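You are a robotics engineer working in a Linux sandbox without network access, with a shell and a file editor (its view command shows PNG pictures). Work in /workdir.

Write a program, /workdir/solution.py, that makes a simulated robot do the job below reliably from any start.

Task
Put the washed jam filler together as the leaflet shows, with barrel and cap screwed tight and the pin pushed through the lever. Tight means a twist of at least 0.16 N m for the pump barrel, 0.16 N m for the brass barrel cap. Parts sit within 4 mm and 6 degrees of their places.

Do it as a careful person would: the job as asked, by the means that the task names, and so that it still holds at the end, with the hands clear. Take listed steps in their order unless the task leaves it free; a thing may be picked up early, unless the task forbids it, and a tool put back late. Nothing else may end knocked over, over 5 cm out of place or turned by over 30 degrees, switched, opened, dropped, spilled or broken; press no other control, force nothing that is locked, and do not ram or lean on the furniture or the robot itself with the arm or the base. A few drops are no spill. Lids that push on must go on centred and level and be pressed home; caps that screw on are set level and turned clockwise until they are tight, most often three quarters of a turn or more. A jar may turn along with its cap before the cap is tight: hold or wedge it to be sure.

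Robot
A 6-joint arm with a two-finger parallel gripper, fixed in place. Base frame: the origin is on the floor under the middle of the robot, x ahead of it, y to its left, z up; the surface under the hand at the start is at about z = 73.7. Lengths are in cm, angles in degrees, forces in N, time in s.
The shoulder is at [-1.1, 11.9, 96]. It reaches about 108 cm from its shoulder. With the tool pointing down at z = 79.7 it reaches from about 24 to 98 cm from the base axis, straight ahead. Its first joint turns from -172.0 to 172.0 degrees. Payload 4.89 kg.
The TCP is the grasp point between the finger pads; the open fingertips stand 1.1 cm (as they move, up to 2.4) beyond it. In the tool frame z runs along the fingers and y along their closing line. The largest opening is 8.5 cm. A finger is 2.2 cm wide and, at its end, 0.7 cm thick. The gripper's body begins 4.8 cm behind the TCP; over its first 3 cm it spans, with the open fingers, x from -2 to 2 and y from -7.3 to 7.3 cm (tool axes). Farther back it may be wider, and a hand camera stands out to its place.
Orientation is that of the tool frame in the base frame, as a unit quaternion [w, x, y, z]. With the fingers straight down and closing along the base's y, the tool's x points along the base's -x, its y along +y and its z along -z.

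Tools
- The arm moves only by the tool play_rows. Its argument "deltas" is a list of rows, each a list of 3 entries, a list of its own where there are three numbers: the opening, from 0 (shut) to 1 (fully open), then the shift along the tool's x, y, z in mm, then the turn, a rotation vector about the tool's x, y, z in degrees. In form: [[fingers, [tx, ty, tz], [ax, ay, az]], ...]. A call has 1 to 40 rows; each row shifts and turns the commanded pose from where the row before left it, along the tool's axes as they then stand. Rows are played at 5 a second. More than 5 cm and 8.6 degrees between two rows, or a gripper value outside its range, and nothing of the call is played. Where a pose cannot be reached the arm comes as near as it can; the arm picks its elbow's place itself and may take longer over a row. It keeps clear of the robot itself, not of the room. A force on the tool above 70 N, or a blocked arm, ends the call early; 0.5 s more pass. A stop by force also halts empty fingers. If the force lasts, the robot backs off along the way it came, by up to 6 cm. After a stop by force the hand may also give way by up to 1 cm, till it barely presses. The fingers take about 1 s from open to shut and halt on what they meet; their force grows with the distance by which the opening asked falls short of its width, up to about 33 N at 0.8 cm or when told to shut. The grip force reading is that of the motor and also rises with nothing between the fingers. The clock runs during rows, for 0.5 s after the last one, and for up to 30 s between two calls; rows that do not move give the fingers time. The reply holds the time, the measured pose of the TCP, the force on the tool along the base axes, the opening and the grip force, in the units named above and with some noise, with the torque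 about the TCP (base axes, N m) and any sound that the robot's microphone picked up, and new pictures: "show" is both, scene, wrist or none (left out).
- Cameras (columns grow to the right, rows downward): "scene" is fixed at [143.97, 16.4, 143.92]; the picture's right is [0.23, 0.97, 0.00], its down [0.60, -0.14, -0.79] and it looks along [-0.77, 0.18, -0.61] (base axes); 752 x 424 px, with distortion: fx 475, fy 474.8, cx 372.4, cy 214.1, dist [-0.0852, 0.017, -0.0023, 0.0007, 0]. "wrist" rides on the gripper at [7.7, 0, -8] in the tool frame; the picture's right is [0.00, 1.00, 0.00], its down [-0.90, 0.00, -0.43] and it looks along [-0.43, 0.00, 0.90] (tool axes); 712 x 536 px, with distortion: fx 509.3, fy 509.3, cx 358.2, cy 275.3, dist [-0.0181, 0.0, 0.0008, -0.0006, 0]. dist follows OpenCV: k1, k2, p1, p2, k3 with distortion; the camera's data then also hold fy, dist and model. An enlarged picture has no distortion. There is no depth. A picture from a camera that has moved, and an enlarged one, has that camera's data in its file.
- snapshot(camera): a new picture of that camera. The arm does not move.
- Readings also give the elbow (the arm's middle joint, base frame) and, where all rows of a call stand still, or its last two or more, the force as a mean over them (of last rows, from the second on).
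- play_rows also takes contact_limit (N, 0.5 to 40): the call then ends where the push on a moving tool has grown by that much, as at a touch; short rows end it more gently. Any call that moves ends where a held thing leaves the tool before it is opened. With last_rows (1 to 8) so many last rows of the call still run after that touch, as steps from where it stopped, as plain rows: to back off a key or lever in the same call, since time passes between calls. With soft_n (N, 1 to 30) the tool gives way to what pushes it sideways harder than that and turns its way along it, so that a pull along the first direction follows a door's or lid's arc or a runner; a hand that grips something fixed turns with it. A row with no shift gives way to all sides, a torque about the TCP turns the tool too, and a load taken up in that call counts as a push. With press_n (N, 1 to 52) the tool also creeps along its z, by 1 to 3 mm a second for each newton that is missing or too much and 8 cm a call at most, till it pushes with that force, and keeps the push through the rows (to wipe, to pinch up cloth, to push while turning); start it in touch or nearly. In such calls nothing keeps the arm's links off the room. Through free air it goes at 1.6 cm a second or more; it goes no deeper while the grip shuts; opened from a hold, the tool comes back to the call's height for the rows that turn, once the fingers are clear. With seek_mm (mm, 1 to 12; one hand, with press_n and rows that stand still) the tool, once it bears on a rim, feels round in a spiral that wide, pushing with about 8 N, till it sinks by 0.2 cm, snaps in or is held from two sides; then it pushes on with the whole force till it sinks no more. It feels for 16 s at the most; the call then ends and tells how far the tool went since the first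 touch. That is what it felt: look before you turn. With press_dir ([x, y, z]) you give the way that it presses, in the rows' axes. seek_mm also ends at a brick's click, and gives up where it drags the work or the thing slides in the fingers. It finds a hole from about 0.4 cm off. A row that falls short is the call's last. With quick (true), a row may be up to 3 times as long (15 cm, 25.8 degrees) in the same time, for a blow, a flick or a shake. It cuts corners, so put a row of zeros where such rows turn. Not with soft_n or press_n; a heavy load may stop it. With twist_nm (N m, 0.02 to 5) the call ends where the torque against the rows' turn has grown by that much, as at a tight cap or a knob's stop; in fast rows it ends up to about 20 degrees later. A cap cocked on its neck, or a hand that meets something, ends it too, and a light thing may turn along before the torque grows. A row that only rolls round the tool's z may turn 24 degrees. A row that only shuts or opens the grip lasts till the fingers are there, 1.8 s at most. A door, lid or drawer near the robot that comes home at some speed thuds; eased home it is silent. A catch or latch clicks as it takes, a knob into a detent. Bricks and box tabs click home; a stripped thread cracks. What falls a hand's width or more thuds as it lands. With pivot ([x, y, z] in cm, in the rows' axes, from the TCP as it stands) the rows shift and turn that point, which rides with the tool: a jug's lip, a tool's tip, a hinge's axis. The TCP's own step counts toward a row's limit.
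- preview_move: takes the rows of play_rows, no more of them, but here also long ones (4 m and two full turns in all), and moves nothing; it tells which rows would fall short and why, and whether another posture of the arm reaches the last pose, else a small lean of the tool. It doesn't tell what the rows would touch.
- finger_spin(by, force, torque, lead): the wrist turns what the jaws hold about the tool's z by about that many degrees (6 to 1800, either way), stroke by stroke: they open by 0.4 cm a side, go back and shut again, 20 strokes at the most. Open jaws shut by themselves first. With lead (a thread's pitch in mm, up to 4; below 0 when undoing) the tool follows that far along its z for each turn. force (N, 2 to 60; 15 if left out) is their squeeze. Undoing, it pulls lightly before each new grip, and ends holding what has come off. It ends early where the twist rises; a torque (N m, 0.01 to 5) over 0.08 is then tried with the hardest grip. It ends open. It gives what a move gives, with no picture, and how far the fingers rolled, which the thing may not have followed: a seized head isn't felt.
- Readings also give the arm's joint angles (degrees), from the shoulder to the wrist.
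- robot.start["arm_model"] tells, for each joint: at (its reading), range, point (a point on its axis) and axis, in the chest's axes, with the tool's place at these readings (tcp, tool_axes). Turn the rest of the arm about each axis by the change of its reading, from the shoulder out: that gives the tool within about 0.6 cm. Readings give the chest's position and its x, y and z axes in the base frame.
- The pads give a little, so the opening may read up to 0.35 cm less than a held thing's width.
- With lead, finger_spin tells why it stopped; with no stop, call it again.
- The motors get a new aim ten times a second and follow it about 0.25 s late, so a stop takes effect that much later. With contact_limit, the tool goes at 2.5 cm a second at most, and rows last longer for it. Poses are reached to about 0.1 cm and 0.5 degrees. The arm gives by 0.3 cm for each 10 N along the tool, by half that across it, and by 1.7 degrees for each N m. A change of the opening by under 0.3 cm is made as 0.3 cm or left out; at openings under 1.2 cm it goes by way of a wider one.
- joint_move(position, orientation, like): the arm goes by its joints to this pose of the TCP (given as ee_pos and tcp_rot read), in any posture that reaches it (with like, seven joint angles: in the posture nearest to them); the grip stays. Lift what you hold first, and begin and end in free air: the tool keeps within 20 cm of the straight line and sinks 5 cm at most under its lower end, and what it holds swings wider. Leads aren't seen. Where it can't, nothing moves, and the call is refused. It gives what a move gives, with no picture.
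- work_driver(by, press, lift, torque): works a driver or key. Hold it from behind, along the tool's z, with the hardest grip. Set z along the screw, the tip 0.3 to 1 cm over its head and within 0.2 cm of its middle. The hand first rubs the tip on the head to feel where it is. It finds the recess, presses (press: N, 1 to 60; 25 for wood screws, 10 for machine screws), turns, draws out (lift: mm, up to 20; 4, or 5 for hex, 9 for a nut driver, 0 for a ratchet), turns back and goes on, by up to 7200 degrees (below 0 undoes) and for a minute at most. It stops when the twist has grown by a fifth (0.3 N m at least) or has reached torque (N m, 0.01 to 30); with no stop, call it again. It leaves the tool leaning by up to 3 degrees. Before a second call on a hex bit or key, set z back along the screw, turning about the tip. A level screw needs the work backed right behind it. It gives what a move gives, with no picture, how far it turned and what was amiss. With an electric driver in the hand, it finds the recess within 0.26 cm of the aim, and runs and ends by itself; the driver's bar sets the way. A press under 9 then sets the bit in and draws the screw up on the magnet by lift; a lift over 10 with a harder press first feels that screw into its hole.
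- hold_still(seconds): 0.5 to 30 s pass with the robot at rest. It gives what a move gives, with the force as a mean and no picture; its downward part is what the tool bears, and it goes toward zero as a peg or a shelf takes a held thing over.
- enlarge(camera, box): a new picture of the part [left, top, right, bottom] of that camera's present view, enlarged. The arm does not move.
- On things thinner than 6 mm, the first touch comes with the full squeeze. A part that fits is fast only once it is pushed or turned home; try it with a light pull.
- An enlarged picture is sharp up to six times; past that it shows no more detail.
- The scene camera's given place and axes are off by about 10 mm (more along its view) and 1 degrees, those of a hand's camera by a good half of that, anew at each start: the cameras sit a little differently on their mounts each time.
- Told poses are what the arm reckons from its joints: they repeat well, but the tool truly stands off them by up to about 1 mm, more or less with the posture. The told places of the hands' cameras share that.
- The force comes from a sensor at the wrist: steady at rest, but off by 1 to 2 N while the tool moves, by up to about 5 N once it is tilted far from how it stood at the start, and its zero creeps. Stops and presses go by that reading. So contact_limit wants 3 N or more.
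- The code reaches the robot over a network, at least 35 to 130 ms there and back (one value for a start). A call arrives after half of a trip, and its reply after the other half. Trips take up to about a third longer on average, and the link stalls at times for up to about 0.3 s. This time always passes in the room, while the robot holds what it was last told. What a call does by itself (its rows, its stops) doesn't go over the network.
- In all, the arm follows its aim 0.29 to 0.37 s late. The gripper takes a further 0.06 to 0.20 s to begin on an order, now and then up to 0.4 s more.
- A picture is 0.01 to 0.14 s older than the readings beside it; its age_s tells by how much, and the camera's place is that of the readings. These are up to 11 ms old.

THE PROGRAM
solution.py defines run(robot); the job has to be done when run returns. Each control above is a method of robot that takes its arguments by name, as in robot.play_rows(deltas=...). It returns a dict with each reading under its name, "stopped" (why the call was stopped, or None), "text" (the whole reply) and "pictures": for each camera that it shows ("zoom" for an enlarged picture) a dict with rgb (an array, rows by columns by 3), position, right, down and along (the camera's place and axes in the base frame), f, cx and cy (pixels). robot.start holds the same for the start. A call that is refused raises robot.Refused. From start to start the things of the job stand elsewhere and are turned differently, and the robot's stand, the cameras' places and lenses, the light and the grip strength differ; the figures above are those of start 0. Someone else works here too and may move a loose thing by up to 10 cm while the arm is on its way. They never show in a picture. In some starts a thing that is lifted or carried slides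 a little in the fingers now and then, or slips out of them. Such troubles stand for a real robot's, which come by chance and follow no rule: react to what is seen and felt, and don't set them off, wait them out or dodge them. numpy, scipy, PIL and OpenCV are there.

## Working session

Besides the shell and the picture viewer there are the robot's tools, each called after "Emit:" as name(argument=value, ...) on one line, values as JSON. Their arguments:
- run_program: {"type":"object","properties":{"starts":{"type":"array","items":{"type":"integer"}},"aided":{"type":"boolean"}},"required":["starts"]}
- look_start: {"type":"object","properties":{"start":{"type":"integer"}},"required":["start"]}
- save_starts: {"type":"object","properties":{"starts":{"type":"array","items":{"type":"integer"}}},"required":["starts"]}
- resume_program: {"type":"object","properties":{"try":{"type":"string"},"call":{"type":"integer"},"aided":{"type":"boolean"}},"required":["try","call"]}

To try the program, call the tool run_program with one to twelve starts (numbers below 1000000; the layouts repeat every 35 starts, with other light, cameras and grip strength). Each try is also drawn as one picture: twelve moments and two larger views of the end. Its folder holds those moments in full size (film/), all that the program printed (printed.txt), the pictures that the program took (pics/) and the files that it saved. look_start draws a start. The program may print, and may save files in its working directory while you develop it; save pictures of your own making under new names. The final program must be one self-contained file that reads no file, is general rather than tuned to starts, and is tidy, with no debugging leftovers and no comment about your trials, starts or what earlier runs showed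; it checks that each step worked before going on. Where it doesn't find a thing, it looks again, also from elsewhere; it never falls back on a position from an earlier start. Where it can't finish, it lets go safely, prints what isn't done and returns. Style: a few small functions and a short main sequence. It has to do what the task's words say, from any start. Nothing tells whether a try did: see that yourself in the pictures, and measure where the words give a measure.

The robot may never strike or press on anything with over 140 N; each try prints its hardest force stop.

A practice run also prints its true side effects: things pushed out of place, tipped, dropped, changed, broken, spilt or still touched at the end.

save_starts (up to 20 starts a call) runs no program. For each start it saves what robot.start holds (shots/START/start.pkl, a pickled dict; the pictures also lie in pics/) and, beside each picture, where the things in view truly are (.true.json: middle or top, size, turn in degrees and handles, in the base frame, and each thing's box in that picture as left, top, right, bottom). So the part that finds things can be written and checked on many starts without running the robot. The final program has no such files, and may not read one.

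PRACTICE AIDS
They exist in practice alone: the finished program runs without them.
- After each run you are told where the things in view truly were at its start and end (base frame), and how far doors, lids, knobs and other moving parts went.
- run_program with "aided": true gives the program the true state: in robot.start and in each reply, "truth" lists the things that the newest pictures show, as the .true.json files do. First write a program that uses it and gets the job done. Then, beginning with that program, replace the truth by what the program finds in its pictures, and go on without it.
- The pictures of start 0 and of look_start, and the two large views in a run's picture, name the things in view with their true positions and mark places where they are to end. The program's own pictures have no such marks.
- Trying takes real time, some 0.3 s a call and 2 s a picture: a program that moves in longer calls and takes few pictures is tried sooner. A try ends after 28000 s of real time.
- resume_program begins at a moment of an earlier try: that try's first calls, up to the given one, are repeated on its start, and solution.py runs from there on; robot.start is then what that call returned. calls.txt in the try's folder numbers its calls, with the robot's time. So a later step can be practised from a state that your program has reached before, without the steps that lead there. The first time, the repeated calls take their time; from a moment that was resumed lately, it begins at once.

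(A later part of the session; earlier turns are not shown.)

```bash
cd /workdir && cat src/f_bench.py
```

```text
# ---------------------------------------------------------------- what stands where

class Bench:
    """Keeps track of the things on the table, and takes the arm about between them."""

    def __init__(self, arm):
        self.arm, self.bodies, self.unseen, self.fallen, self.held = arm, {}, [], set(), None
        self.mounted, self.base_views = [], []
        self.setbacks, self.upset, self.random = 0, False, np.random.default_rng(0)
        self.camera = Body(None, np.eye(4), (0.6, 0.6, 0.6, 0.4, 0.4, 0.4))
        self.mount = inv(arm.T) @ View(arm.robot.start["pictures"]["wrist"], self.camera, arm.T, arm.gap).told

    def whim(self):
        """A chance cost that grows with each setback, so that a choice that failed is not made again and again."""
        return self.random.uniform(0, 0.5 * max(0, self.setbacks - 1))

    def others(self, *things):
        return [body for thing, body in self.bodies.items() if thing not in (table, *things)]

    def obstacles(self, *things):
        return [self.bodies[table], Body(PEDESTAL, np.eye(4)), *self.others(*things), *self.unseen]

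    def distance(self, points, thing):
        """How far each point is from the nearest other thing on the table."""
        return np.min([body.shape.distance(apply(inv(body.T), points)) for body in self.others(thing)], axis=0)

    def seat(self, part, screwed=0.0):
        """Where a part sits on the base when this share of its thread is screwed down."""
        return self.bodies[base].T @ shift((1 - screwed) * part.thread * Z) @ part.seat

    def missing(self, last):
        return [part for part in ORDER[:ORDER.index(last) + 1] if part not in self.mounted]

    def join(self, part):
        """Counts a part to the base from now on."""
        self.bodies.pop(part, None)
        self.fallen.discard(part)
        self.mounted = sorted([*self.mounted, part], key=ORDER.index)
        self.bodies[base].shape = assembly(*self.mounted)

    def loosen(self, part):
        """Takes a mounted part for a thing of its own again."""
        self.bodies[part] = Body(part.shape, self.seat(part, 1))
        self.mounted = [other for other in self.mounted if other is not part]
        self.bodies[base].shape = assembly(*self.mounted)

    # Moving

    def gaps(self, joints, opening, bodies, load=None):
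        """How far the arm, the hand (unless the opening is None) and its load stay from each near solid and the upper arm."""
        T, links = arm_at(joints)
        hand = links[:0] if opening is None else hand_balls(round(opening, 1))
        if load is not None:
            hand = np.vstack([hand, balls_on(apply(load.T, load.shape.points(0.7)), 0)])
        hand = np.c_[apply(T, hand[:, :3]), hand[:, 3]]
        balls, gaps = np.vstack([hand, links]), [np.min(own_distance(joints, hand[::7, :3]), initial=3)]
        for body in bodies:
            near = balls[np.linalg.norm(balls[:, :3] - body.middle, axis=1) - balls[:, 3] < body.shape.radius + 3]
            points = apply(inv(body.T), near[:, :3])
            for solid in body.shape.solids if len(near) else ():
                close = np.linalg.norm(points - solid.middle, axis=1) - near[:, 3] < solid.radius + 3
                if close.any():
                    gaps.append(np.min(solid.distance(points[close]) - near[close, 3]))
        return np.array(gaps)

    def room(self, joints):
        return self.gaps(joints, self.arm.gap, self.obstacles(), self.held).min()

    def route(self, goal):
        """Joint angles to pass on the lowest clear way to the goal."""
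        start = self.arm.joints
        ends = [(q, self.room(q) - 0.15) for q in (start, goal)]

        @functools.cache
        def clear(margin, a, b):
            way = joint_way(a, b, np.clip(1.5 * margin, 0.7, 2))
            return all(self.room(q) >= min(margin, *(room + 0.15 * np.abs(q - end).max() for end, room in ends))
                       for q in way[2::4] + way[::4] + way[1::2])

        up, down = ladder(start), ladder(goal)
        rungs = sorted(np.ndindex(len(up), len(down)), key=lambda pair: sum(pair) + 3 * self.whim())
        ways = [up[:a + 1] + down[b::-1] for a, b in rungs]
        for margin in (2.5, 1.2, min(0.3, *(room for _, room in ends))):
            for way in ways:
                if all(clear(margin, tuple(a), tuple(b)) for a, b in zip(way, way[1:])):
                    return way
            if margin < 2 and (way := self.detour(start, goal, functools.partial(clear, margin))):
                return way
        raise Failed("there is no clear way for the arm")

    def detour(self, start, goal, clear):
        """Grows chance paths from both ends until two of them can be linked."""
        trees = [[start]], [[goal]]
        for side in (0, 1) * 150:
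            path = trees[side][self.random.integers(len(trees[side]))]
            joints = within_ranges(path[-1] + self.random.uniform(1, 14) * (0.6 * RISE + self.random.normal(size=6)))
            if clear(tuple(path[-1]), tuple(joints)):
                trees[side].append(path + [joints])
                other = min(trees[1 - side], key=lambda other: np.abs(other[-1] - joints).max() * self.random.uniform(1, 2))
                if clear(tuple(joints), tuple(other[-1])):
                    return (trees[side][-1] + other[::-1])[::-1 if side else 1]
        return None

    def drive(self, way):
        poses = [arm_at(q)[0] for a, b in zip(way, way[1:]) for q in joint_way(a, b, 3.0 if self.held else 4.0)]
        goal = arm_at(way[-1])[0]
        stopped = self.arm.follow(poses + [goal])
        if not stopped and 0.4 < apart(self.arm.T, goal)[0] < 2:
            stopped = self.arm.line(goal)
        if stopped:
            raise Failed(f"a move ended early ({stopped})")
        if apart(self.arm.T, goal)[0] > 1 or apart(self.arm.T, goal)[1] > 5:
            reached = np.argmin([sum(apart(self.arm.T, T)) for T in poses + [goal]])
            self.arm.follow(poses[reached::-1][:5])
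            raise Failed("the arm did not arrive")

    def travel(self, goal):
        joints = joints_for(goal)
        if joints is None or self.room(joints) < -0.2:
            raise Failed("a pose is out of reach")
        self.drive(self.route(joints))

    def rise(self, height):
        """Goes straight up, as far as the arm can, until the hand is so high over the table."""
        rungs = ladder(self.arm.joints)
        low = sum(arm_at(q)[0][2, 3] < TABLE_HEIGHT + height for q in rungs)
        self.drive(rungs[:low + 1])

    # Looking

    def look(self):
        picture = self.arm.picture("wrist")
        return View(picture, self.camera, self.arm.T, self.arm.gap)

    def viewpoint(self, point, distance, tilt, earlier=(), screens=()):
        """A clear pose near the present one that shows the point from a new side."""
        sides, options = [view.told[:3, 3] - point for view in earlier], []
        for azimuth, lean, farther in itertools.product(range(0, 360, 20), range(8, 60, 8), (1, 1.2, 1.45, 1.8)):
            side = heading(azimuth) * np.sin(np.radians(lean)) + Z * np.cos(np.radians(lean))
            T = frame(point + side * distance * farther, -side, -heading(azimuth)) @ inv(self.mount)
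            joints = joints_for(T)
            if joints is not None:
                cost = abs(lean - tilt) / 16 + 3 * farther + np.abs(joints - self.arm.joints).max() / 90 + self.whim()
                options.append((cost + abs(joints[5]) / 200 + sum(max(0, 45 - angle(side, s)) / 8 for s in sides), joints, T))
        best = (np.inf, None)
        for cost, joints, T in sorted(options, key=lambda option: option[0]):
            eye = (T @ self.mount)[:3, 3]
            if cost < best[0] and any(body.shape.hides(apply(inv(body.T), [point]), apply(inv(body.T), eye))[0] for body in screens):
                cost += 4
            if cost < best[0] and min(self.room(joints), *self.gaps(joints, OPEN, self.obstacles())) > 2:
                best = (cost, T)
        return best[1]

    def look_from(self, T):
        self.travel(T)
        self.arm.grip(OPEN)
        return self.look()

    def views_of(self, point, count, distance, screens=()):
        views = []
        for _ in range(count):
            T = self.viewpoint(point, distance, 32, views, screens)
            if T is None:
                raise Failed("there is no clear place to look from")
            views.append(self.look_from(T))
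        return views

    def sweep(self, tilt):
        """Pictures of the whole table."""
        spots = [(x * side, 14 * side, 0) for side in (1, -1) for x in (-42, -21, 0, 21, 42)]
        spots = apply(self.bodies[table].T, spots)
        views = []
        for spot in np.roll(spots, -np.argmin(np.linalg.norm(spots - self.arm.T[:3, 3], axis=1)), 0):
            T = self.viewpoint(spot, 44, tilt)
            if T is not None:
                views.append(self.look_from(T))
        return views

    def ground(self, step):
        """Places all over the table."""
        x, y = np.meshgrid(*[np.arange(1 - half, half - 1, step) for half in TABLE_HALF])
        return apply(self.bodies[table].T, np.c_[x.ravel(), y.ravel(), np.zeros(x.size)])

    def round_base(self, step):
        """Places on and beside the base, at all heights."""
        return apply(self.bodies[base].T, np.mgrid[-15:11:step, -19:18:step, 0:18:step].reshape(3, -1).T)

    def guesses(self, thing, views):
        """Rough poses in which the views seem to show the thing."""
        if views[0].sifted:
            masks = [view.uncovered([]) for view in views]
            return [T for slant in thing.slants
                    for T in search(thing.shape, slant, views, masks, self.round_base, (-0.5, 0.5), thing.is_round(slant), 2)]
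        masks = [view.uncovered(self.others(thing, rack, stand)) * view.covered([self.bodies[table]]) for view in views]
        if thing is leaflet:
            height = self.bodies[table].T[2, 3]
            bare, seen = plan_of(views, masks, height)
            T = best_rectangle(0.4 * seen - bare, (42, 20), height, border=2)
            return [T @ turn(Z, flip) @ shift(x, 0, 0) for flip in TWO_FOLD for x in (-3, 0, 3)]
        rests, lifts = (thing.rests, ON_RACK) if thing in self.fallen else (thing.usual, thing.lifts)
        return [T for rest in rests for T in search(thing.shape, rest, views, masks, self.ground, lifts, thing.is_round(rest))]

    def refine(self, thing, T, views, doubt=None):
        """The thing fitted to the views from this pose on, with its likeness. A fallen one has to rest on something."""
        others, fallen = self.others(thing), thing in self.fallen
        body = Body(self.bodies[thing].shape if thing in self.bodies else thing.shape, T, doubt or (ASKEW if fallen else thing.doubt))
        fit([body], views, (0.4 + thing.shape.radius / 20, 0.4, 0.15), others)
        body.likeness = likeness(body, views, others)
        if fallen and len(views) > 1:
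            points = apply(body.T, body.shape.points(0.7))
            gap = min(self.distance(points, thing).min(), points[:, 2].min() - self.bodies[table].T[2, 3])
            body.likeness *= 0.6 + 0.4 * ramp(abs(gap), 1, 0.4)
        return body

    def find(self, thing, views, hints=()):
        """Searches the views for the thing. Returns a body for each likely place, the likeliest first."""
        found = [self.refine(thing, T, views) for T in [*hints, *self.guesses(thing, views)]]
        best, hop = max(found, key=lambda body: body.likeness), 0.6 + thing.shape.radius / 40
        found += [self.refine(thing, shift(hop * heading(way)) @ best.T, views) for way in range(0, 360, 72)]
        found.sort(key=lambda body: -body.likeness)
        return [body for k, body in enumerate(found)
                if all(np.linalg.norm(body.middle - better.middle) > 4 for better in found[:k])]

    def note(self, thing, views):
        """Keeps the likeliest place of the thing in these views. Returns its likeness."""
        body = self.find(thing, views)[0]
        if body.likeness > FAINT:
            self.bodies[thing] = body
        return body.likeness

    def calibrate_on_fingers(self, views):
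        """A first estimate of how the camera sits, from the fingers, which all pictures have in common."""
        blend = copy.copy(views[0])
        blend.__dict__.pop("slopes", None)
        blend.rgb = np.mean([view.rgb for view in views], axis=0).astype(np.uint8)
        tries = []
        for offset in itertools.product((-0.8, 0, 0.8), repeat=3):
            self.camera.T = shift(offset)
            tries.append((fit(blend.hand, [blend], (0.8, 0.4, 0.15, 0.06), free=[self.camera]), self.camera.T))
        self.camera.T = max(tries, key=lambda entry: entry[0])[1]
        return blend

    def calibrate_on_base(self, views, blend):
        """Fits the base to each view alone, then the camera's seat and the base's pose to all. Returns whether they agree."""
        body, hand, others, sightings = self.bodies[base], blend.hand[0], self.others(base), []
        for view in views:
            alone = [Body(BASE, shift(hop) @ body.T, (1, 1, 1, 1, 1, 1)) for hop in (0 * X, X, Y, -X, -Y)]
            sightings += sight([max(alone, key=lambda one: fit([one], [view], (1.2, 0.5, 0.2), others))], [view], 0, others)
        for sighting in sightings:
            sighting.body = body
        hand.expect(np.eye(4), (0.06, 0.06, 0.06, 0.15, 0.15, 0.15))
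        body.expect(upright(body.T), (1, 1, 1, 0.03, 0.03, 3))
        for tolerance in (2, 1, 0.5, 0.25):
            adjust(sightings, [body, self.camera], tolerance)
        for reach in (0.5, 0.25, 0.12, 0.08):
            sightings = sight([body], views, reach, others) + sight([hand], [blend], reach, ())
            for share in (0.5, 0.35, 0.25, 0.18, 0.18):
                adjust(sightings, [body, self.camera, hand], reach * share)
        self.bodies[table].T[2, 3] = body.T[2, 3]
        return min(support([sighting]) for sighting in sightings[:-1]) > LIKELY

    def survey(self):
        """Finds the table, the base and the leaflet, calibrates the camera, and finds the other things."""
        scene = View(self.arm.robot.start["pictures"]["scene"], Body(None, np.eye(4)), self.arm.T, self.arm.gap)
        top = find_table([scene], TABLE_HEIGHT)
        for tilt in (8, 24, 40):
            self.rise(35)
            self.bodies, self.unseen = {table: Body(TABLE, top)}, [Body(blanket(27.5), top)]
            views = self.sweep(tilt)
            blend = self.calibrate_on_fingers(views)
            top = self.bodies[table].T = find_table(views, TABLE_HEIGHT)
            if self.note(base, views) < RECOGNISED:
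                continue
            top[2, 3], middle = self.bodies[base].T[2, 3], apply(self.bodies[base].T, [-2, 0, 7.5])
            self.unseen = [Body(blanket(13), top)]
            if self.note(leaflet, views) > RECOGNISED and self.calibrate_on_base(self.views_of(middle, 5, 30), blend):
                break
        else:
            raise Failed("the base or the leaflet was not made out")
        unsure = [thing for thing in THINGS if self.note(thing, views) < RECOGNISED]
        self.unseen, self.base_views = [], self.views_of(self.bodies[base].middle, 3, 40)
        for part in ORDER:
            if part in unsure:
                with contextlib.suppress(Failed):  # it is sought again when its turn comes
                    self.inspect(part)

    def sees(self, part, tolerance=0.5, likeness=0.7 * RECOGNISED):
        """Whether a picture from here shows the part where it is thought to be."""
        T, view, size = self.bodies[part].T, self.look(), max(1, part.shape.radius / 9)
        seen = self.refine(part, T, [view], (0.4, 0.4, 0.25, *np.array([2, 2, 4]) / size ** 2))
        return seen.likeness > likeness and part.miss(T, seen.T, view) < tolerance * size

    def leads(self, part):
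        """Where to look for a part: where it was last seen, round there and on the base, then all over the table."""
        last, nearby = self.bodies.get(part), []
        if last:
            yield last
        self.fallen.add(part)
        if last:
            nearby += self.find(part, self.views_of(last.middle, 3, 40))
        if part in ORDER:
            news = [self.look_from(old.tool).sift(old, self.bodies[base].T[:3, 3]) for old in self.base_views]
            nearby += self.find(part, news, [self.seat(part)])
        yield from sorted(nearby, key=lambda body: -body.likeness)[:2]
        for tilt in (16, 32):
            yield from self.find(part, self.sweep(tilt))[:2]

    def look_closely(self, part, body):
        """The part as close views show it at or near this body's place."""
        for count in (2, 3):
            place, screens = body.middle, self.others(part, rack, stand)
            self.bodies[part] = body
            body = self.find(part, self.views_of(place, count, 19 + part.shape.radius, screens), part.lookalikes(body.T))[0]
            centred = np.linalg.norm(body.middle - place) < 3
            if body.likeness < FAINT or body.likeness > SURE and centred:
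                break
        body.likeness *= 1 if centred else 0.5
        return body

    def inspect(self, part):
        """Makes sure of a loose part's pose, and hunts for it if it is gone."""
        found = []
        for lead in (lead for lead in self.leads(part) if lead.likeness > FAINT):
            found.append(self.look_closely(part, lead))
            self.bodies[part] = max(found, key=lambda body: body.likeness)
            if found[-1].likeness > SURE:
                break
        if not found or self.bodies[part].likeness < RECOGNISED:
            raise Lost(f"the {part.name} was not found")
        self.bodies[part].T = part.levelled(self.bodies[part].T)

    def review(self):
        """Looks the filler over and returns the views. Outer parts that are not in their seats count as loose again."""
        home = self.bodies[base]
        views = self.views_of(home.middle, 3, 40)
        seen = self.refine(base, home.T, views)
        if seen.likeness < SURE:
            seen = self.find(base, views, [home.T])[0]
        if seen.likeness < RECOGNISED:
            raise Failed("the base was not found")
        if base.miss(seen.T, home.T) > SEATED:
            home.T = shift((home.T - seen.T)[2, 3] * Z) @ upright(seen.T)
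        for part in [part for part in self.mounted if part in (pan, nozzle, lever, pin, self.mounted[-1])]:
            self.loosen(part)
            body = self.refine(part, seen.T @ part.seat, views, (0.3, 0.3, 0.3, 2, 2, 2))
            if body.likeness > LIKELY and part.miss(seen.T @ part.seat, body.T) < 0.4:
                self.join(part)
        self.upset = False
        return views
```

```bash
cd /workdir && cat src/h_task.py | head -330
```

```text
# ---------------------------------------------------------------- handling parts

TWIST = 0.28  # N m, well over the 0.16 that counts as tight
SEATED = 0.3  # cm that a part may seem to be off its seat
LEAD = 0.24  # cm of thread to a turn


class Load(Body):
    """A part in the fingers, with the hold by which it was taken."""

    def __init__(self, part, hold, tool):
        super().__init__(part.shape, inv(tool) @ hold.tool @ inv(hold.grip.T), on_tool=True)
        self.part, self.hold = part, hold

    def check(self, view):
        """Finds how the part sits in the fingers: it may have slid or turned between the pads."""
        lean = 0.6 if self.part.lifts is ON_RACK else 0.15
        self.expect(self.T, (0.05, 0.1, 0.05, lean, lean, lean))
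        tries = [(fit([self], [view], (0.3, 0.12, 0.06)) + 0.15, self.T)]
        down = -view.tool[2, :3] * [1, 0, 1]
        for slide, swivel in itertools.product((0, 0.6, 1.2), (0, -12, 12)):
            slid = Body(self.shape, shift(slide * down) @ turn(Y, swivel, 1.5 * Z) @ self.T, (0.4, 0.08, 0.4, 0.3, 8, 0.3), True)
            score = fit([slid], [view], (0.5, 0.25, 0.12, 0.06))
            tries.append((score - 0.008 * apart(slid.T, self.T)[1], slid.T))
        score, self.T = max(tries, key=lambda entry: entry[0])
        if score < 0.52:
            raise Failed(f"the {self.part.name} does not sit well in the fingers")
        return tries

    def tool_for(self, T, planned):
        """The tool's pose, near the planned one, that has the part at T."""
        return self.part.nearest(T, planned @ self.T) @ inv(self.T)


def let_go(bench, opening):
    """Opens the fingers and draws them back as far as the arm has room."""
    arm, bench.held = bench.arm, None
    arm.grip(opening)

    def has_room(T):
        joints = joints_for(T)
        return joints is not None and min(bench.gaps(joints, None, bench.obstacles())) > 0

    arm.follow(list(itertools.takewhile(has_room, between(arm.T, arm.T @ shift(0, 0, -BACK_OFF), 0.7, 6))))


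def approach(bench, part, tool, opening):
    """Brings the hand to a pose close by the part, and makes sure that the part is still there."""
    bench.arm.grip(opening)
    bench.travel(tool)
    if not bench.sees(part):
        raise Failed(f"the {part.name} is no longer where it was")


def take_hold(bench, part, hold):
    arm = bench.arm
    approach(bench, part, hold.tool @ shift(0, 0, -BACK_OFF), hold.opening)
    if not arm.feel(hold.tool) and bench.sees(part, 0.7, FAINT):
        arm.grip(0)
        if abs(arm.gap - hold.grip.width) < 0.3:
            return
    let_go(bench, hold.opening)
    raise Failed(f"the fingers missed the {part.name}")


def pick(bench, part, hold):
    take_hold(bench, part, hold)
    del bench.bodies[part]
    bench.fallen.discard(part)
    bench.held = Load(part, hold, bench.arm.T)
    if bench.arm.feel(shift(3 * Z) @ bench.arm.T, limit=15):
        raise Failed(f"the {part.name} did not come up")
    bench.held.check(bench.look())


def set_down(bench, T, hold):
    load = bench.held
    bench.travel(shift(3 * Z) @ load.tool_for(T, hold.tool))
    load.check(bench.look())
    lower(bench, load.tool_for(T, hold.tool), hold.opening)


def lower(bench, tool, opening):
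    """Lowers the load until it touches, and leaves it there."""
    arm, load = bench.arm, bench.held
    if not arm.feel(shift(0.5 * Z) @ tool, limit=4):
        arm.feel(shift(-0.1 * Z) @ tool, 0.15, 4)
    bench.bodies[load.part] = Body(load.shape, arm.T @ load.T)
    let_go(bench, opening)


def line_up(bench, hold):
    """Brings the load before its seat and takes aim. Returns the tool's pose with the part seated."""
    load, home = bench.held, bench.bodies[base]
    seat = bench.seat(load.part)
    out = home.T[:3, :3] @ (load.part.out + STAND_OFF * unit(load.part.out))
    bench.travel(shift(out) @ load.tool_for(seat, hold.tool))
    view = bench.look()
    load.check(view)
    seen = Body(home.shape, home.T, (0.08, 0.08, 0.03, 0.01, 0.01, 0.1))
    if fit([seen], [view], (0.3, 0.12, 0.06), [load]) < 0.35:
        raise Failed("the base is no longer where it was")
    return load.tool_for(seen.T @ inv(home.T) @ seat, hold.tool)


def insert(bench, hold):
    """Slides the load into its seat by touch, feeling for the mouth if it lands on the rim."""
    arm, part = bench.arm, bench.held.part
    out = bench.bodies[base].T[:3, :3] @ part.out
    way = -unit(out)
    for _ in range(3):
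        seated = line_up(bench, hold)

        def is_short():
            return (seated - arm.T)[:3, 3] @ way > 0.25

        arm.feel(shift(out - 0.4 * way) @ seated)
        for search_options in ({}, {"seek_mm": 3}, {}):
            arm.feel(shift(0.2 * way) @ seated, 0.2)
            if not is_short() or arm.gap < 0.15:
                break
            arm.press(way, 8, **search_options)
            seated = shift((seated - arm.T)[:3, 3] @ way * way) @ arm.T
        if arm.gap < 0.15:
            raise Failed(f"the {part.name} slipped out of the fingers")
        if not is_short():
            if part.push:
                arm.press(way, part.push)
            bench.bodies[part] = Body(part.shape, bench.seat(part))
            return let_go(bench, hold.opening)
        arm.line(shift(out - STAND_OFF * way) @ seated, 0.5)
    raise Failed(f"the {part.name} does not go in")


def shove(bench, part, tool, way):
    arm, body = bench.arm, bench.bodies[part]
    approach(bench, part, shift(3 * Z) @ tool, 0)
    if not arm.feel(tool):
        arm.feel(shift(4.5 * way) @ tool)
        body.T = shift(3.5 * way) @ body.T
    arm.line(shift(3 * Z) @ arm.T, 0.5)


def roll_lever(bench, tool, way):
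    """Rolls the flat lever a quarter turn under the fingertips."""
    arm, body = bench.arm, bench.bodies[lever]
    approach(bench, lever, shift(3 * Z) @ tool, 0)
    arm.feel(shift(-0.3 * Z) @ tool, 0.3, 4)
    arm.press(-Z, 6)
    arm.follow(between(arm.aim, shift(3 * way) @ arm.aim, 0.2, 1))
    arm.line(shift(3 * Z) @ arm.T, 0.5)
    body.T = shift(1.5 * way) @ turn(np.cross(Z, way), 90, body.middle) @ body.T


def slide_leaflet(bench, T):
    """Takes the leaflet by its top edge and slides it over the table to this pose."""
    bench.inspect(leaflet)
    body = bench.bodies[leaflet]
    T = shift((body.T - T)[2, 3] * Z) @ T
    taking, leaving = leaflet_holds(bench, T)
    if not taking:
        raise Failed("there is no way to grip the leaflet")
    take_hold(bench, leaflet, taking)
    bench.arm.feel(leaving.tool, limit=10)
    body.T = bench.arm.T @ inv(taking.grip.T)
    let_go(bench, leaving.opening)
    return leaflet.miss(body.T, T) < 2 and bench.sees(leaflet, 1.5)


def turning_range(bench, part, opening):
    """The longest clockwise run of tool poses round a seated part in which the hand is clear."""
    runs = [[]]
    for yaw in range(0, -720, -5):
        tool = bench.seat(part) @ turn(Z, yaw) @ part.grips[0].T
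        joints = joints_for(tool)
        if joints is not None and abs(joints[5]) < 160 and min(bench.gaps(joints, opening, bench.obstacles(part))) > 0.5:
            runs[-1].append(tool)
        else:
            runs.append([])
    return max((run[:25] for run in runs if run), key=lambda run: len(run) - apart(run[0], bench.arm.T)[1] / 60)


def bears_twist(arm, idle, degrees):
    """Turns on a degree at a time. Returns whether the part then holds against the full twist."""
    for _ in range(degrees):
        arm.follow([arm.aim @ turn(Z, 1)] * 3)
        if arm.torque[2] - idle > TWIST:
            arm.rest()
            if arm.torque[2] - idle > 0.8 * TWIST:
                return True
    return False


def screw_tight(bench, part):
    """Turns the seated part clockwise, stroke by stroke, until it is tight."""
    arm, grip = bench.arm, part.grips[0]
    opening = grip.width + 0.9
    stroke = turning_range(bench, part, opening)
    take_hold(bench, part, Hold(0, stroke[0], opening, grip))
    for count in range(20):
        sunk = shift(-min(part.thread, count * LEAD * 5 * (len(stroke) - 1) / 360) * Z)
        if count:
            arm.grip(opening)
            arm.line(sunk @ stroke[0])
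            arm.grip(0)
        idle = arm.torque[2]
        if count == 0 and bears_twist(arm, idle, 4):
            return let_go(bench, opening)
        stopped = arm.follow([sunk @ tool for tool in stroke[1:]], press_n=5, twist_nm=0.15)
        arm.preload = -GIVE * 5 * Z
        if stopped and bears_twist(arm, idle, 35):
            return let_go(bench, opening)
    let_go(bench, opening)
    raise Failed(f"the {part.name} does not get tight")


def fasten(bench, part):
    if part.thread:
        screw_tight(bench, part)
    bench.join(part)


def advance(bench, part):
    """Makes the next move with a part."""
    T = bench.bodies[part].T
    if min(part.miss(T, bench.seat(part, screwed)) for screwed in (0, 0.5, 1)) < SEATED:
        fasten(bench, part)
    elif lies_flat(part, T) and (stroke := rolling_stroke(bench, T)):
        roll_lever(bench, *stroke)
    elif move := plan_move(bench, part):
        pick(bench, part, move.taking)
        if move.stopover is None:
            insert(bench, move.leaving)
            fasten(bench, part)
            views = bench.review()
            if not bench.missing(part):
                bench.base_views = views
        else:
            set_down(bench, move.stopover, move.leaving)
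    elif (aside := leaflet_aside(bench, part)) is not None:
        slide_leaflet(bench, aside)
    elif stroke := shoving_stroke(bench, part):
        shove(bench, part, *stroke)
    else:
        raise Failed(f"there is no way to grip the {part.name}")


def build_up_to(bench, last):
    """Makes a move with the first part that is missing. Returns whether all up to this one are mounted."""
    for part in bench.missing(last)[:1]:
        bench.inspect(part)
        if bench.upset:
            bench.review()
        if bench.missing(last)[0] is part:
            advance(bench, part)
    return not bench.missing(last)


def free_hand(bench):
    """Puts a load back where it came from. One that has slipped out is to be sought under the hand."""
    arm, load = bench.arm, bench.held
    if load is None:
        return
    arm.rest()
    if arm.gap > 0.15:
        bench.travel(shift(3 * Z) @ load.hold.tool)
        return lower(bench, load.hold.tool, load.hold.opening)
    place = apply(arm.T @ load.T, load.shape.middle)[:2]
    lost = bench.bodies[load.part] = Body(load.shape, shift(place, bench.bodies[table].T[2, 3]) @ load.part.usual[0])
    lost.likeness, bench.held = 0, None
    arm.grip(1.5)


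def persist(bench, step, *arguments):
    """Repeats a step until it tells that it is done, and starts afresh with an empty hand where a move goes wrong."""
    trouble, patience, bench.setbacks = Failed("it takes too many moves"), 18, 0
    while patience > 0:
        try:
            free_hand(bench)
            if step(bench, *arguments):
                return
            patience -= 1
        except Failed as failure:
            print(f"Setback: {failure}.")
            trouble, bench.upset, bench.setbacks = failure, True, bench.setbacks + 1
            patience -= 6 if isinstance(failure, Lost) else 1
    raise trouble


def tidy_up(bench, leaflet_home):
    """Empties the hand, puts the leaflet back if it had to make way, and takes the hand clear."""
    try:
        free_hand(bench)
        if leaflet_home is not None and leaflet.miss(bench.bodies[leaflet].T, leaflet_home) > 2:
            persist(bench, slide_leaflet, leaflet_home)
        bench.rise(35)
    except Failed as failure:
        print(f"Not tidied up: {failure}.")


def run(robot):
    bench, leaflet_home = Bench(Arm(robot)), None
    try:
        bench.survey()
        leaflet_home = bench.bodies[leaflet].T
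        for part in ORDER:
            persist(bench, build_up_to, part)
    except Failed as failure:
        print(f"Stopped: {failure}.")
    tidy_up(bench, leaflet_home)
    missing = ", ".join(part.name for part in bench.missing(lid))
    print(f"Not fitted: {missing}." if missing else "The jam filler is put together.")
```

```bash
cd /workdir && cat src/h_task.py | tail -n +331; ls runs/023_start27 runs/023_start27/film; cat exp/cases.py
```

```text
runs/023_start27:
calls.txt
film
film.png
log.pkl
log.txt
mark.pkl
pics
printed.txt
solution.py

runs/023_start27/film:
00_0s.png
01_58s.png
02_136s.png
03_172s.png
04_244s.png
05_343s.png
06_476s.png
07_661s.png
08_923s.png
09_1097s.png
10_1287s.png
11_1486s.png
exec(open('/workdir/exp/crop.py').read())
import re
def fits(r,name=None):
    """logged finds: (name, likeness, middle, z, view numbers, err)"""
    out=[]
    for l in open(rundir(r)+'/log.txt'):
        if l.startswith(' fit '+(name or '')):
            m=re.findall(r'\[([^\]]*)\]',l); e=re.search(r'err ([\d.]+)',l)
            out.append((l.split()[1],float(l.split()[2]),np.array(m[0].split(),float),np.array(m[1].split(),float),[int(a) for a in m[2].split(',')],float(e.group(1)) if e else None))
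    return out
```

View /workdir/runs/023_start27/film.png

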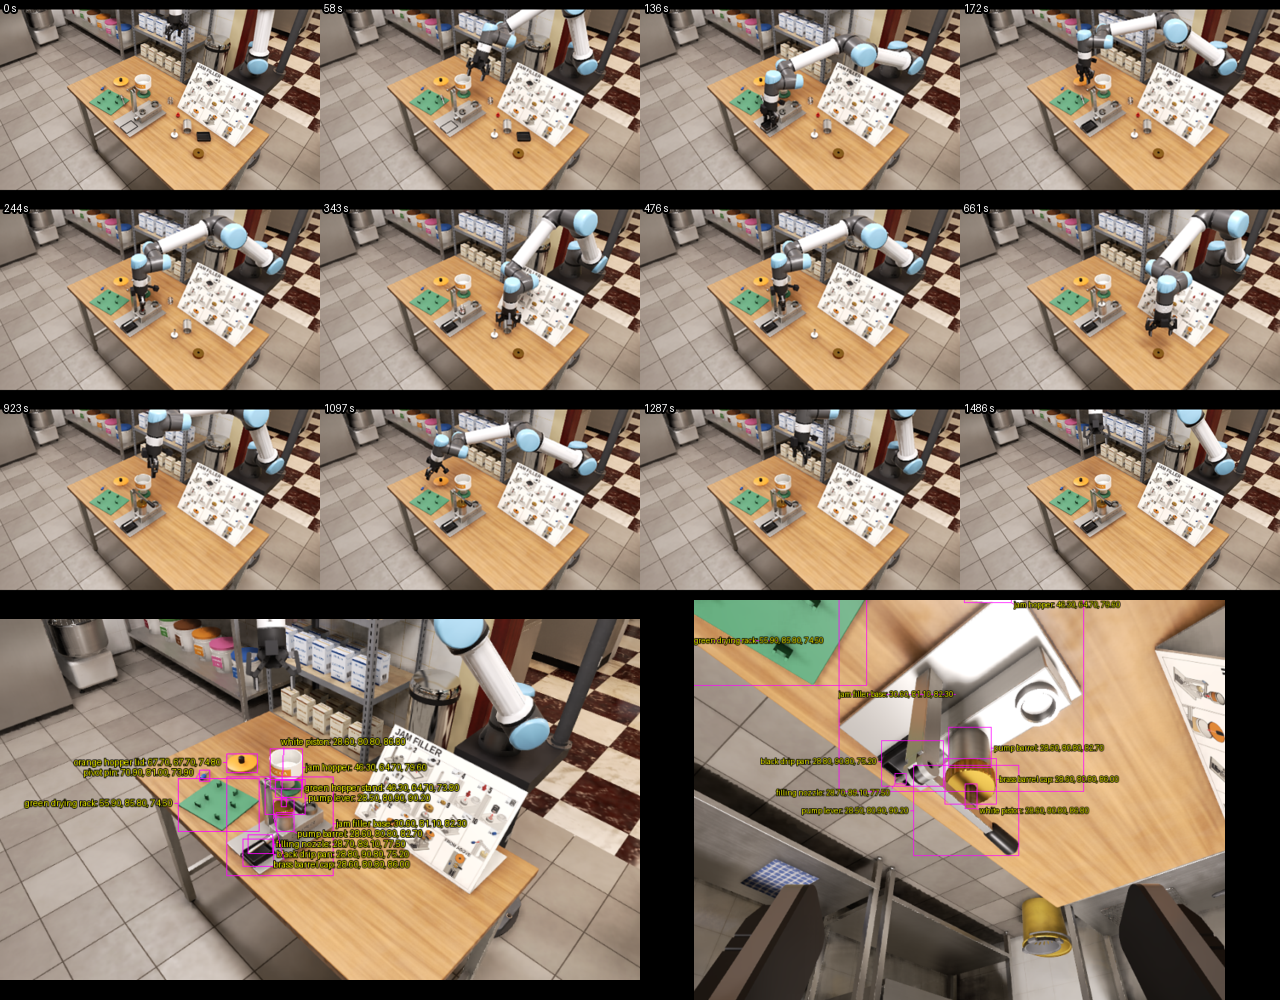

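```bash
cd /workdir && cat exp/crop.py exp/p1.py exp/debug.py; cat p1.sh; ls exp; cat src/b_models.py
```

```text
__name__='x'
exec(open('/workdir/exp/rep.py').read())
def crop(v,b,size=380,others=(),raw=False,rad=None,mid=None):
    c=apply(v.to_lens(b),b.shape.middle if mid is None else mid); r=v.f*(rad or b.shape.radius*1.1)/c[2]; u=v.pixels(c); k=size/2/r
    M=np.array([[k,0,size/2-k*u[0]],[0,k,size/2-k*u[1]]]); im=cv2.warpAffine(v.rgb,M,(size,size),flags=cv2.INTER_CUBIC)
    for s in [] if raw else sight([b],[v],.1,others):
        Q,m,bb=s.match(.03)
        for p,w in zip(v.pixels(Q)@M[:,:2].T+M[:,2],bb): cv2.circle(im,tuple(np.round(p*16).astype(int)),9,(0,255,255) if w>.35 else (255,0,255),-1,cv2.LINE_AA,4)
    return im
exec(open('exp/dev.py').read())
def truth_bench(s):
    class R: start=pickle.load(open(f'shots/{s}/start.pkl','rb'))
    B=Bench(Arm(R)); B.views_of=lambda *a: []; z=D[s][TN['base']]['foot_top_z'][0]
    B.bodies[table]=Body(TABLE,find_table([View(R.start['pictures']['scene'],Body(None,np.eye(4)),B.arm.T,8.5)],z))
    for n,tn in TN.items():
        t=D[s].get(tn); th=globals()[n]
        if not t: continue
        A=turn(Z,t['yaw'])
        if n in('pin','nozzle'): A=turn(Z,t['yaw']-90)@LYING
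        if n in('barrel','lever'): A=A@LYING@turn(Z,90*(n=='lever' and t['tilt']>60))
        if n=='hopper' and t['tilt']>30: A=turn(Z,t['yaw']-90)@turn(Y,63)
        T=shift(t['centre'][:2],z+(0 if t['foot_top_z'][0]<z+.3 else t['foot_top_z'][0]-z))@resting(th.shape,A)
        B.bodies[th]=Body(th.shape,T)
    return B
if __name__=='__main__':
  for s in map(int,sys.argv[1:]):
    B=truth_bench(s); print('\n',s,end=': ')
    for part in [pan, nozzle, valve, spring, barrel, piston, cap, lever, pin, hopper, lid]:
        t=time.time()
        m=plan_move(B,part); note=''
        if lies_flat(part,B.bodies[part].T): note='flat%s '%bool(rolling_stroke(B,B.bodies[part].T))
        if not m and leaflet in B.bodies:
            T=leaflet_aside(B,part)
            if T is not None:
                c=Station(B,leaflet,B.bodies[leaflet].T,.5*Z).move_to(Station(B,leaflet,T,.5*Z))[0]
                note+=f'LEAF{(inv(B.bodies[leaflet].T)@T)[:2,3].round()} c{c:.1f}'; B.bodies[leaflet].T=T; m=plan_move(B,part)
        if not m: print(part.name,f'{time.time()-t:.0f}s FAILED',note,end=' | ')
        elif part is not barrel and (m.cost>4 or note) or time.time()-t>6: print(part.name,f'{time.time()-t:.0f}s', *[f'c{h.cost:.1f} t{angle(h.tool[:3,2],-Z):.0f}' for h in m[1:3]], 'STOP' if m.stopover is not None else '',note,end=' | ',flush=True)
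        B.join(part)


# ======== development only
import pickle, traceback, time
np.set_printoptions(precision=2, suppress=True, linewidth=200)
_out = open('log.txt', 'w'); _print = print
def print(*a, **k):
    _print(*a, **k, file=_out, flush=True)
    if str(a[0]).startswith(('Stopped', 'Not ', 'The jam')): _print(*a)
NAME = {v: k for k, v in list(globals().items()) if isinstance(v, Thing)}
class Spy:
    def __init__(s, r): s.r = r; s.start = r.start; s.Refused = r.Refused; s.n = 0; s.truth = {}
    def __getattr__(s, name):
        def f(**kw):
            r = getattr(s.r, name)(**kw); s.n += 1; s.last = r
            for t in r.get('truth', []): s.truth[t['name']] = t
            o = {k: (np.round(v, 2).tolist()) for k, v in kw.items() if k not in ('deltas', 'camera', 'box')}
            extra = [l for l in r['text'].split('\n') if l.split(':')[0] not in ('time_s','ee_pos','tcp_rot','force','torque','finger_gap','grip_force','joint angles','elbow','chest position','chest axes','mean force','truth','stops so far','hardest press of base, trunk or arm so far',"joints allow a turn about the tool's z of")]
            if name != 'enlarge' and 'ee_pos' in r:
                print(f"  #{s.n} t{r['time_s']:.0f} {name[:4]}{len(kw.get('deltas', []))} {o or ''} p{r['ee_pos']} F{r.get('mean force', r['force'])} M{r['torque']} g{r['finger_gap']}/{r['grip_force']}", ' '.join(extra)[:260])
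            return r
        return f
LOG = []; MARK = {}
def wrap(owner, name, after=None, before=None):
    g = owner if isinstance(owner, dict) else None
    f = g[name] if g else getattr(owner, name)
    def w(*a, **k):
        b = before(*a, **k) if before else None
        t = time.process_time(); r = f(*a, **k); w.t = time.process_time() - t
        if after: after(r, b, w.t, *a, **k)
        return r
    g.__setitem__(name, w) if g else setattr(owner, name, w)
def ps(T): return f"{T[:3,3]} z{T[:3,2]} x{T[:3,0]}"
def state(b): return dict(camera=b.camera.T, bodies={NAME[k]: v.T for k, v in b.bodies.items()}, held=b.held and b.held.T, mounted=[NAME[k] for k in b.mounted])
def _look(v, _, t, b):
    n = b.arm.robot.n; LOG.append(dict(n=n, tool=v.tool, gap=b.arm.gap, part=CUR[0], truth=dict(b.arm.robot.truth), fallen=[NAME[k] for k in b.fallen], **state(b))); v.n = n; print(f'  #{n} look')
CUR = [None]
G = globals()
wrap(Bench, 'look', _look)
TN=dict(pan='black drip pan',nozzle='filling nozzle',valve='red valve',spring='pump spring',barrel='pump barrel',piston='white piston',cap='brass barrel cap',lever='pump lever',pin='pivot pin',hopper='jam hopper',lid='orange hopper lid',base='jam filler base',leaflet='jam filler leaflet',rack='green drying rack',stand='green hopper stand')
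def _tr(b, thing, body):
    t = b.arm.robot.truth.get(TN[NAME[thing]])
    return f"err {np.linalg.norm(body.middle - t['centre']):.1f}" if t else ''
wrap(Bench, 'find', lambda r, _, t, b, thing, views, *a: print(f' fit {NAME[thing]} {r[0].likeness:.2f} {r[0].middle} z{r[0].T[:3,2]}', [v.n for v in views], 'sifted' * views[0].sifted, _tr(b, thing, r[0]), [round(x.likeness, 2) for x in r[1:3]], f'{t:.0f}s'))
LAST = [None]
wrap(Bench, 'refine', lambda r, *a: LAST.__setitem__(0, r))
wrap(Bench, 'sees', lambda r, _, t, b, thing, *a: print(f' fit {NAME[thing]} {LAST[0].likeness:.2f} {LAST[0].middle} z{LAST[0].T[:3,2]} [{b.arm.robot.n}]', r, _tr(b, thing, b.bodies[thing])))
wrap(Bench, 'calibrate_on_base', lambda r, _, t, b, views, blend: print(' camera', b.camera.T[:3, 3], np.degrees(rotvec(b.camera.T)), 'hand', blend.hand[0].T[:3, 3], 'base', ps(b.bodies[base].T), [round(support(sight([b.bodies[base]], [v], .1, ())), 2) for v in views]))
wrap(G, 'plan_move', lambda r, _, t, b, part: print(f' plan {t:.1f}s', *([f'cost {h.cost:.1f} open {h.opening:.1f} tilt {angle(h.tool[:3,2],-Z):.0f} q{joints_for(h.tool).round()}' for h in r[1:3]] + [r.taking.grip.T[:3, 3], 'stopover' if r.stopover is not None else ''] if r else ['NONE'])))
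wrap(G, 'shoving_stroke', lambda r, _, t, b, part: print(' SHOVE', r and r[1]))
def _fit(r, old, t, bodies, views, *a, **k):
    b = bodies[0]
    if len(views) == 1 and 'free' not in k and len(b.shape.solids) > 9:
        print('   base', f'{r:.2f} moved', (b.T - old)[:3, 3])
wrap(G, 'fit', _fit, lambda bodies, *a, **k: bodies[0].T)
def _check(r, old, t, l, view):
    d = lambda e: f"{e[0]:.2f} {apply(e[1], l.shape.middle) - apply(old, l.shape.middle)} {np.degrees(rotvec(e[1] @ inv(old))).round(1)}"
    best = max(r[1:], key=lambda e: e[0]); print('   held', d(r[0]), 'SLID' if best[0] > r[0][0] else 'loose', d(best), f'{t:.1f}s')
wrap(Load, 'check', _check, lambda l, v: l.T)
def _mount(b, step, part):
    if step is not build_up_to: return
    CUR[0] = NAME[part]; print('==', NAME[part], 'after call', b.arm.robot.n); MARK[NAME[part]] = dict(n=b.arm.robot.n, **state(b)); pickle.dump(MARK, open('mark.pkl', 'wb'))
wrap(G, 'persist', None, _mount)
wrap(G, 'advance', None, lambda b, part: CUR.__setitem__(0, NAME[part]))
REF = []
wrap(Bench, 'refine', lambda r, _, t, b, thing, T, *a: REF.append(f'{NAME[thing]} {r.likeness:.2f}/{thing.miss(T, r.T):.2f}'))
wrap(Bench, 'review', lambda r, old, t, b: print(' review', [v.n for v in r], *REF[:1], *REF[1:][-5:], *['LOOSE ' + NAME[p] for p in old if p not in b.mounted]), lambda b: REF.clear() or b.mounted)
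_run = run
def run(robot):
    try: _run(Spy(robot))
    except Exception: print(traceback.format_exc()); _print(traceback.format_exc()[-200:])
    finally: pickle.dump(LOG, open('log.pkl', 'wb'))
export OMP_NUM_THREADS=1 OPENBLAS_NUM_THREADS=1; (python3 exp/p1.py 0 1 2 3 4 5 6 7 8 9 > /tmp/a.txt 2>&1 &  python3 exp/p1.py 10 11 12 13 14 15 16 17 18 19 > /tmp/b.txt 2>&1; wait); cat /tmp/a.txt /tmp/b.txt
basemove.py
cal.py
carve.py
cases.py
crop.py
d1.py
d2.py
debug.py
dev.py
e1.py
e2.py
e3.py
faults.py
final.py
fitdev.py
leaf.py
lib0.py
lidt.py
m1.pkl
m1.py
m2.pkl
m2.py
m3.py
m4.pkl
m4.py
m5.py
models0.py
p1.py
pinend.py
reg.py
regs.py
rep.py
resume.py
review.py
rt.py
s1.py
seatcheck.py
slides.py
stats.py
t1.py
t2.py
t3.py
t4.py
t5.py
t6.py
t7.py
t8.py
w49.py
w51.py
why.py


# ---------------------------------------------------------------- the things of the job

def wire_ring(radius, height, wire):
    around = np.radians(np.arange(0, 360, 30))
    return Solid(np.c_[radius + wire * np.cos(around), height + wire * np.sin(around)], "steel")


# Places on the base, whose origin is on the table under the barrel's axis.
PORT = shift(0, -5.7, 4.52) @ turn(X, 90)
FORK = shift(-7.5, 0, 17.1) @ turn(X, 90)
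SOCKET = shift(0, 9.51, 0)
TRAY = shift(0, -10.11, 1.1)

TABLE_HALF, TABLE_HEIGHT = np.array([60, 31]), 73.7
TABLE = Shape(block((-60, 60), (-31, 31), (-3, 0), "wood"))
BASE = Shape(
    block((-10.02, 5.98), (-14.18, 13.53), (0.1, 1.09), "steel", 0.15),
    block((-2.98, 2.98), (-3.47, 12.49), (1.09, 5.89), "steel", 0.15),
    Solid([(0.85, 5.89), (1.96, 5.89), (1.96, 6.93), (1.8, 7.09), (0.95, 7.09), (0.85, 6.99)], "steel"),
    Solid([(1.75, 5.89), (2.4, 5.89), (2.4, 7.34), (1.9, 7.34), (1.75, 7.19)], "steel", at=SOCKET),
    Solid([(0.63, -2.23), (1.26, -2.23), (1.26, 0), (0.78, 0), (0.63, -0.15)], "steel", at=PORT),
    tube(0.04, 0.37, 0, 0.32, "black", half=(2.9, 3.7), at=TRAY),
    block((-8.69, -6.31), (-1.14, 1.14), (1.09, 16.15), "steel", 0.15),
    block((-8.69, -8.45), (-0.55, 0.55), (16.15, 17.39), "steel"),
    tube(0.42, 1.19, 0.55, 1.15, "steel", at=FORK),
    tube(0.42, 1.19, -1.15, -0.55, "steel", at=FORK))
RACK = Shape(
    block((-10, 10), (-8.5, 8.5), (0, 0.5), "green", 0.12),
    *[block((x - a, x + a), (y - b, y + b), (0.5, top), "green") for x, y, a, b, top in [
        (-5.6, 6.0, 0.25, 0.8, 2.5), (2.0, 6.0, 0.25, 0.8, 2.5), (-4.05, -1.35, 0.78, 0.25, 2.7),
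        (-4.05, -5.35, 1.3, 0.25, 2.1), (5.55, 1.1, 1.05, 0.25, 2.3), (5.55, -5.95, 0.88, 0.25, 2.6)]])
STAND = Shape(rod([(4.5, 0), (4.5, 0.5), (2.2, 0.5), (2.2, 1.5), (1.83, 1.5), (1.83, 0.5)], "green"))
BOARD = shift(0, -9.65, 0.55) @ turn(X, 60)
LEAFLET = Shape(
    block((-21, 21), (0, 30.1), (-0.4, 0), "white", at=BOARD),
    block((-21, 21), (-9, 9.65), (0, 0.3), "white"),
    block((-14, 14), (1, 18), (0, 4), "white", at=shift(0, 9.65, 0) @ turn(X, 104), drawn=False))

PAN = Shape(rod([(0.21, 0), (0.35, 0.04), (0.45, 0.14), (0.49, 0.28), (0.49, 1.81), (0.29, 1.81), (0.29, 0.2)], "black",
                half=(2.28, 3.08)))
NOZZLE = Shape(rod([(0.48, 0), (0.59, 0.11), (0.59, 2.2), (1.14, 2.2), (1.14, 4.02), (0.43, 4.25),
                    (0.43, 8.6), (0.26, 9.6)], "steel"))
VALVE = Shape(rod([(0.72, 0), (0.8, 0.08), (0.8, 1.2), (1.21, 1.2), (1.21, 1.5), (1.05, 1.7), (0.6, 1.7),
                   (0.6, 3.1), (0.5, 3.2)], "red"))
SPRING = Shape(wire_ring(1.59, 3.5, 0.11), tube(1.52, 1.66, 0, 3.33, "steel"))
BARREL = Shape(Solid([(2.1, 0), (2.45, 0), (2.45, 5.96), (2.28, 5.96), (2.28, 7), (2.1, 7)], "steel"))
PISTON = Shape(rod([(1.85, 0), (1.95, 0.1), (1.95, 0.68)], "white"), rod([(1.95, 0.68), (1.95, 0.98)], "black"),
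               rod([(1.95, 0.98), (1.95, 1.55)], "white"), rod([(0.6, 1.55), (0.6, 5.6), (0.5, 5.7)], "steel"))
CAP = Shape(Solid([(2.35, 0), (2.78, 0), (2.78, 1.6), (2.66, 1.71), (0.65, 1.71), (0.65, 1.1), (2.35, 1.1)], "yellow"))
LEVER = Shape(tube(0.42, 0.9, -0.5, 0.5, "steel", at=turn(X, 90)),
              block((-0.59, 0.59), (-0.48, 0.48), (0.75, 10.55), "steel"),
              rod([(0.87, 10.55), (1.03, 15.0), (0.72, 15.5)], "black"))
PIN = Shape(rod([(0.16, 0), (0.28, 0.18), (0.28, 3.02)], "steel"),
            rod([(0.7, 3.02), (0.8, 3.12), (0.8, 5.22), (0.65, 5.38)], "blue"))
HOPPER = Shape(Solid([(1.3, 0), (1.69, 0), (1.69, 1.36), (2.4, 1.36), (2.4, 3.4), (5.2, 6.8), (5.2, 12), (4.9, 12),
                      (4.9, 6.9), (1.3, 3.4)], "white"))
LID = Shape(rod([(4.8, 0), (4.8, 0.62), (5.4, 0.62), (5.4, 0.93)], "yellow"),
            rod([(1.05, 0.93), (1.05, 3.1), (0.85, 3.3)], "black"))


# The plate that the arm stands on and the mast behind it, in the robot's frame.
PEDESTAL = Shape(block((-12, 17), (-21, 15), (70, 81), "black"), rod([(2.5, 81), (2.5, 170)], "black", at=shift(-6.3, -15.4, 0)))


def blanket(height):
    """The space over the table in which things may stand that have not been seen yet."""
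    return Shape(block((-58, 58), (-29, 29), (0, height), "wood"))


def fingertip(gap):
    """How far the fingertips stand beyond the TCP at this opening."""
    return np.sqrt(32.5 - (gap / 2 - 0.55) ** 2) - 3.36


@functools.lru_cache(128)
def fingers(gap):
    y, tip, solids = gap / 2, fingertip(gap), []
    knee, hinge = np.array([0, y + 1.9, tip - 4.5]), np.array([0, 6.1, -6.3 - 0.36 * gap])
    for side in (np.eye(4), turn(Z, 180)):
        solids += [block((-1.1, 1.1), (y, y + 0.73), (tip - 3.7, tip), "black", at=side),
                   block((-0.8, 0.8), (y + 0.7, y + 1.42), (tip - 3.7, tip - 0.55), "black", at=side, drawn=False),
                   block((-1.95, 1.95), (y + 0.1, y + 1.5), (tip - 5.6, tip - 3.65), "black", at=side, drawn=False),
                   block((-1.4, 1.4), (-0.75, 0.75), (-0.7, np.linalg.norm(hinge - knee) + 0.7), "black",
                         at=side @ frame(knee, hinge - knee, Y), drawn=False)]
    return Shape(*solids)


PALM = Shape(block((-2, 2), (-4.2, 4.2), (-9, -4.8), "black"),
             block((-3, 3), (-3.8, 3.8), (-10, -6.8), "black"),
             rod([(4, -20), (4, -8.5)], "black"),
             block((-5.8, -3), (-1.8, 1.8), (-12, -7.2), "black"),
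             block((3, 10.6), (-1.9, 1.9), (-11.8, -7.2), "black"))
```

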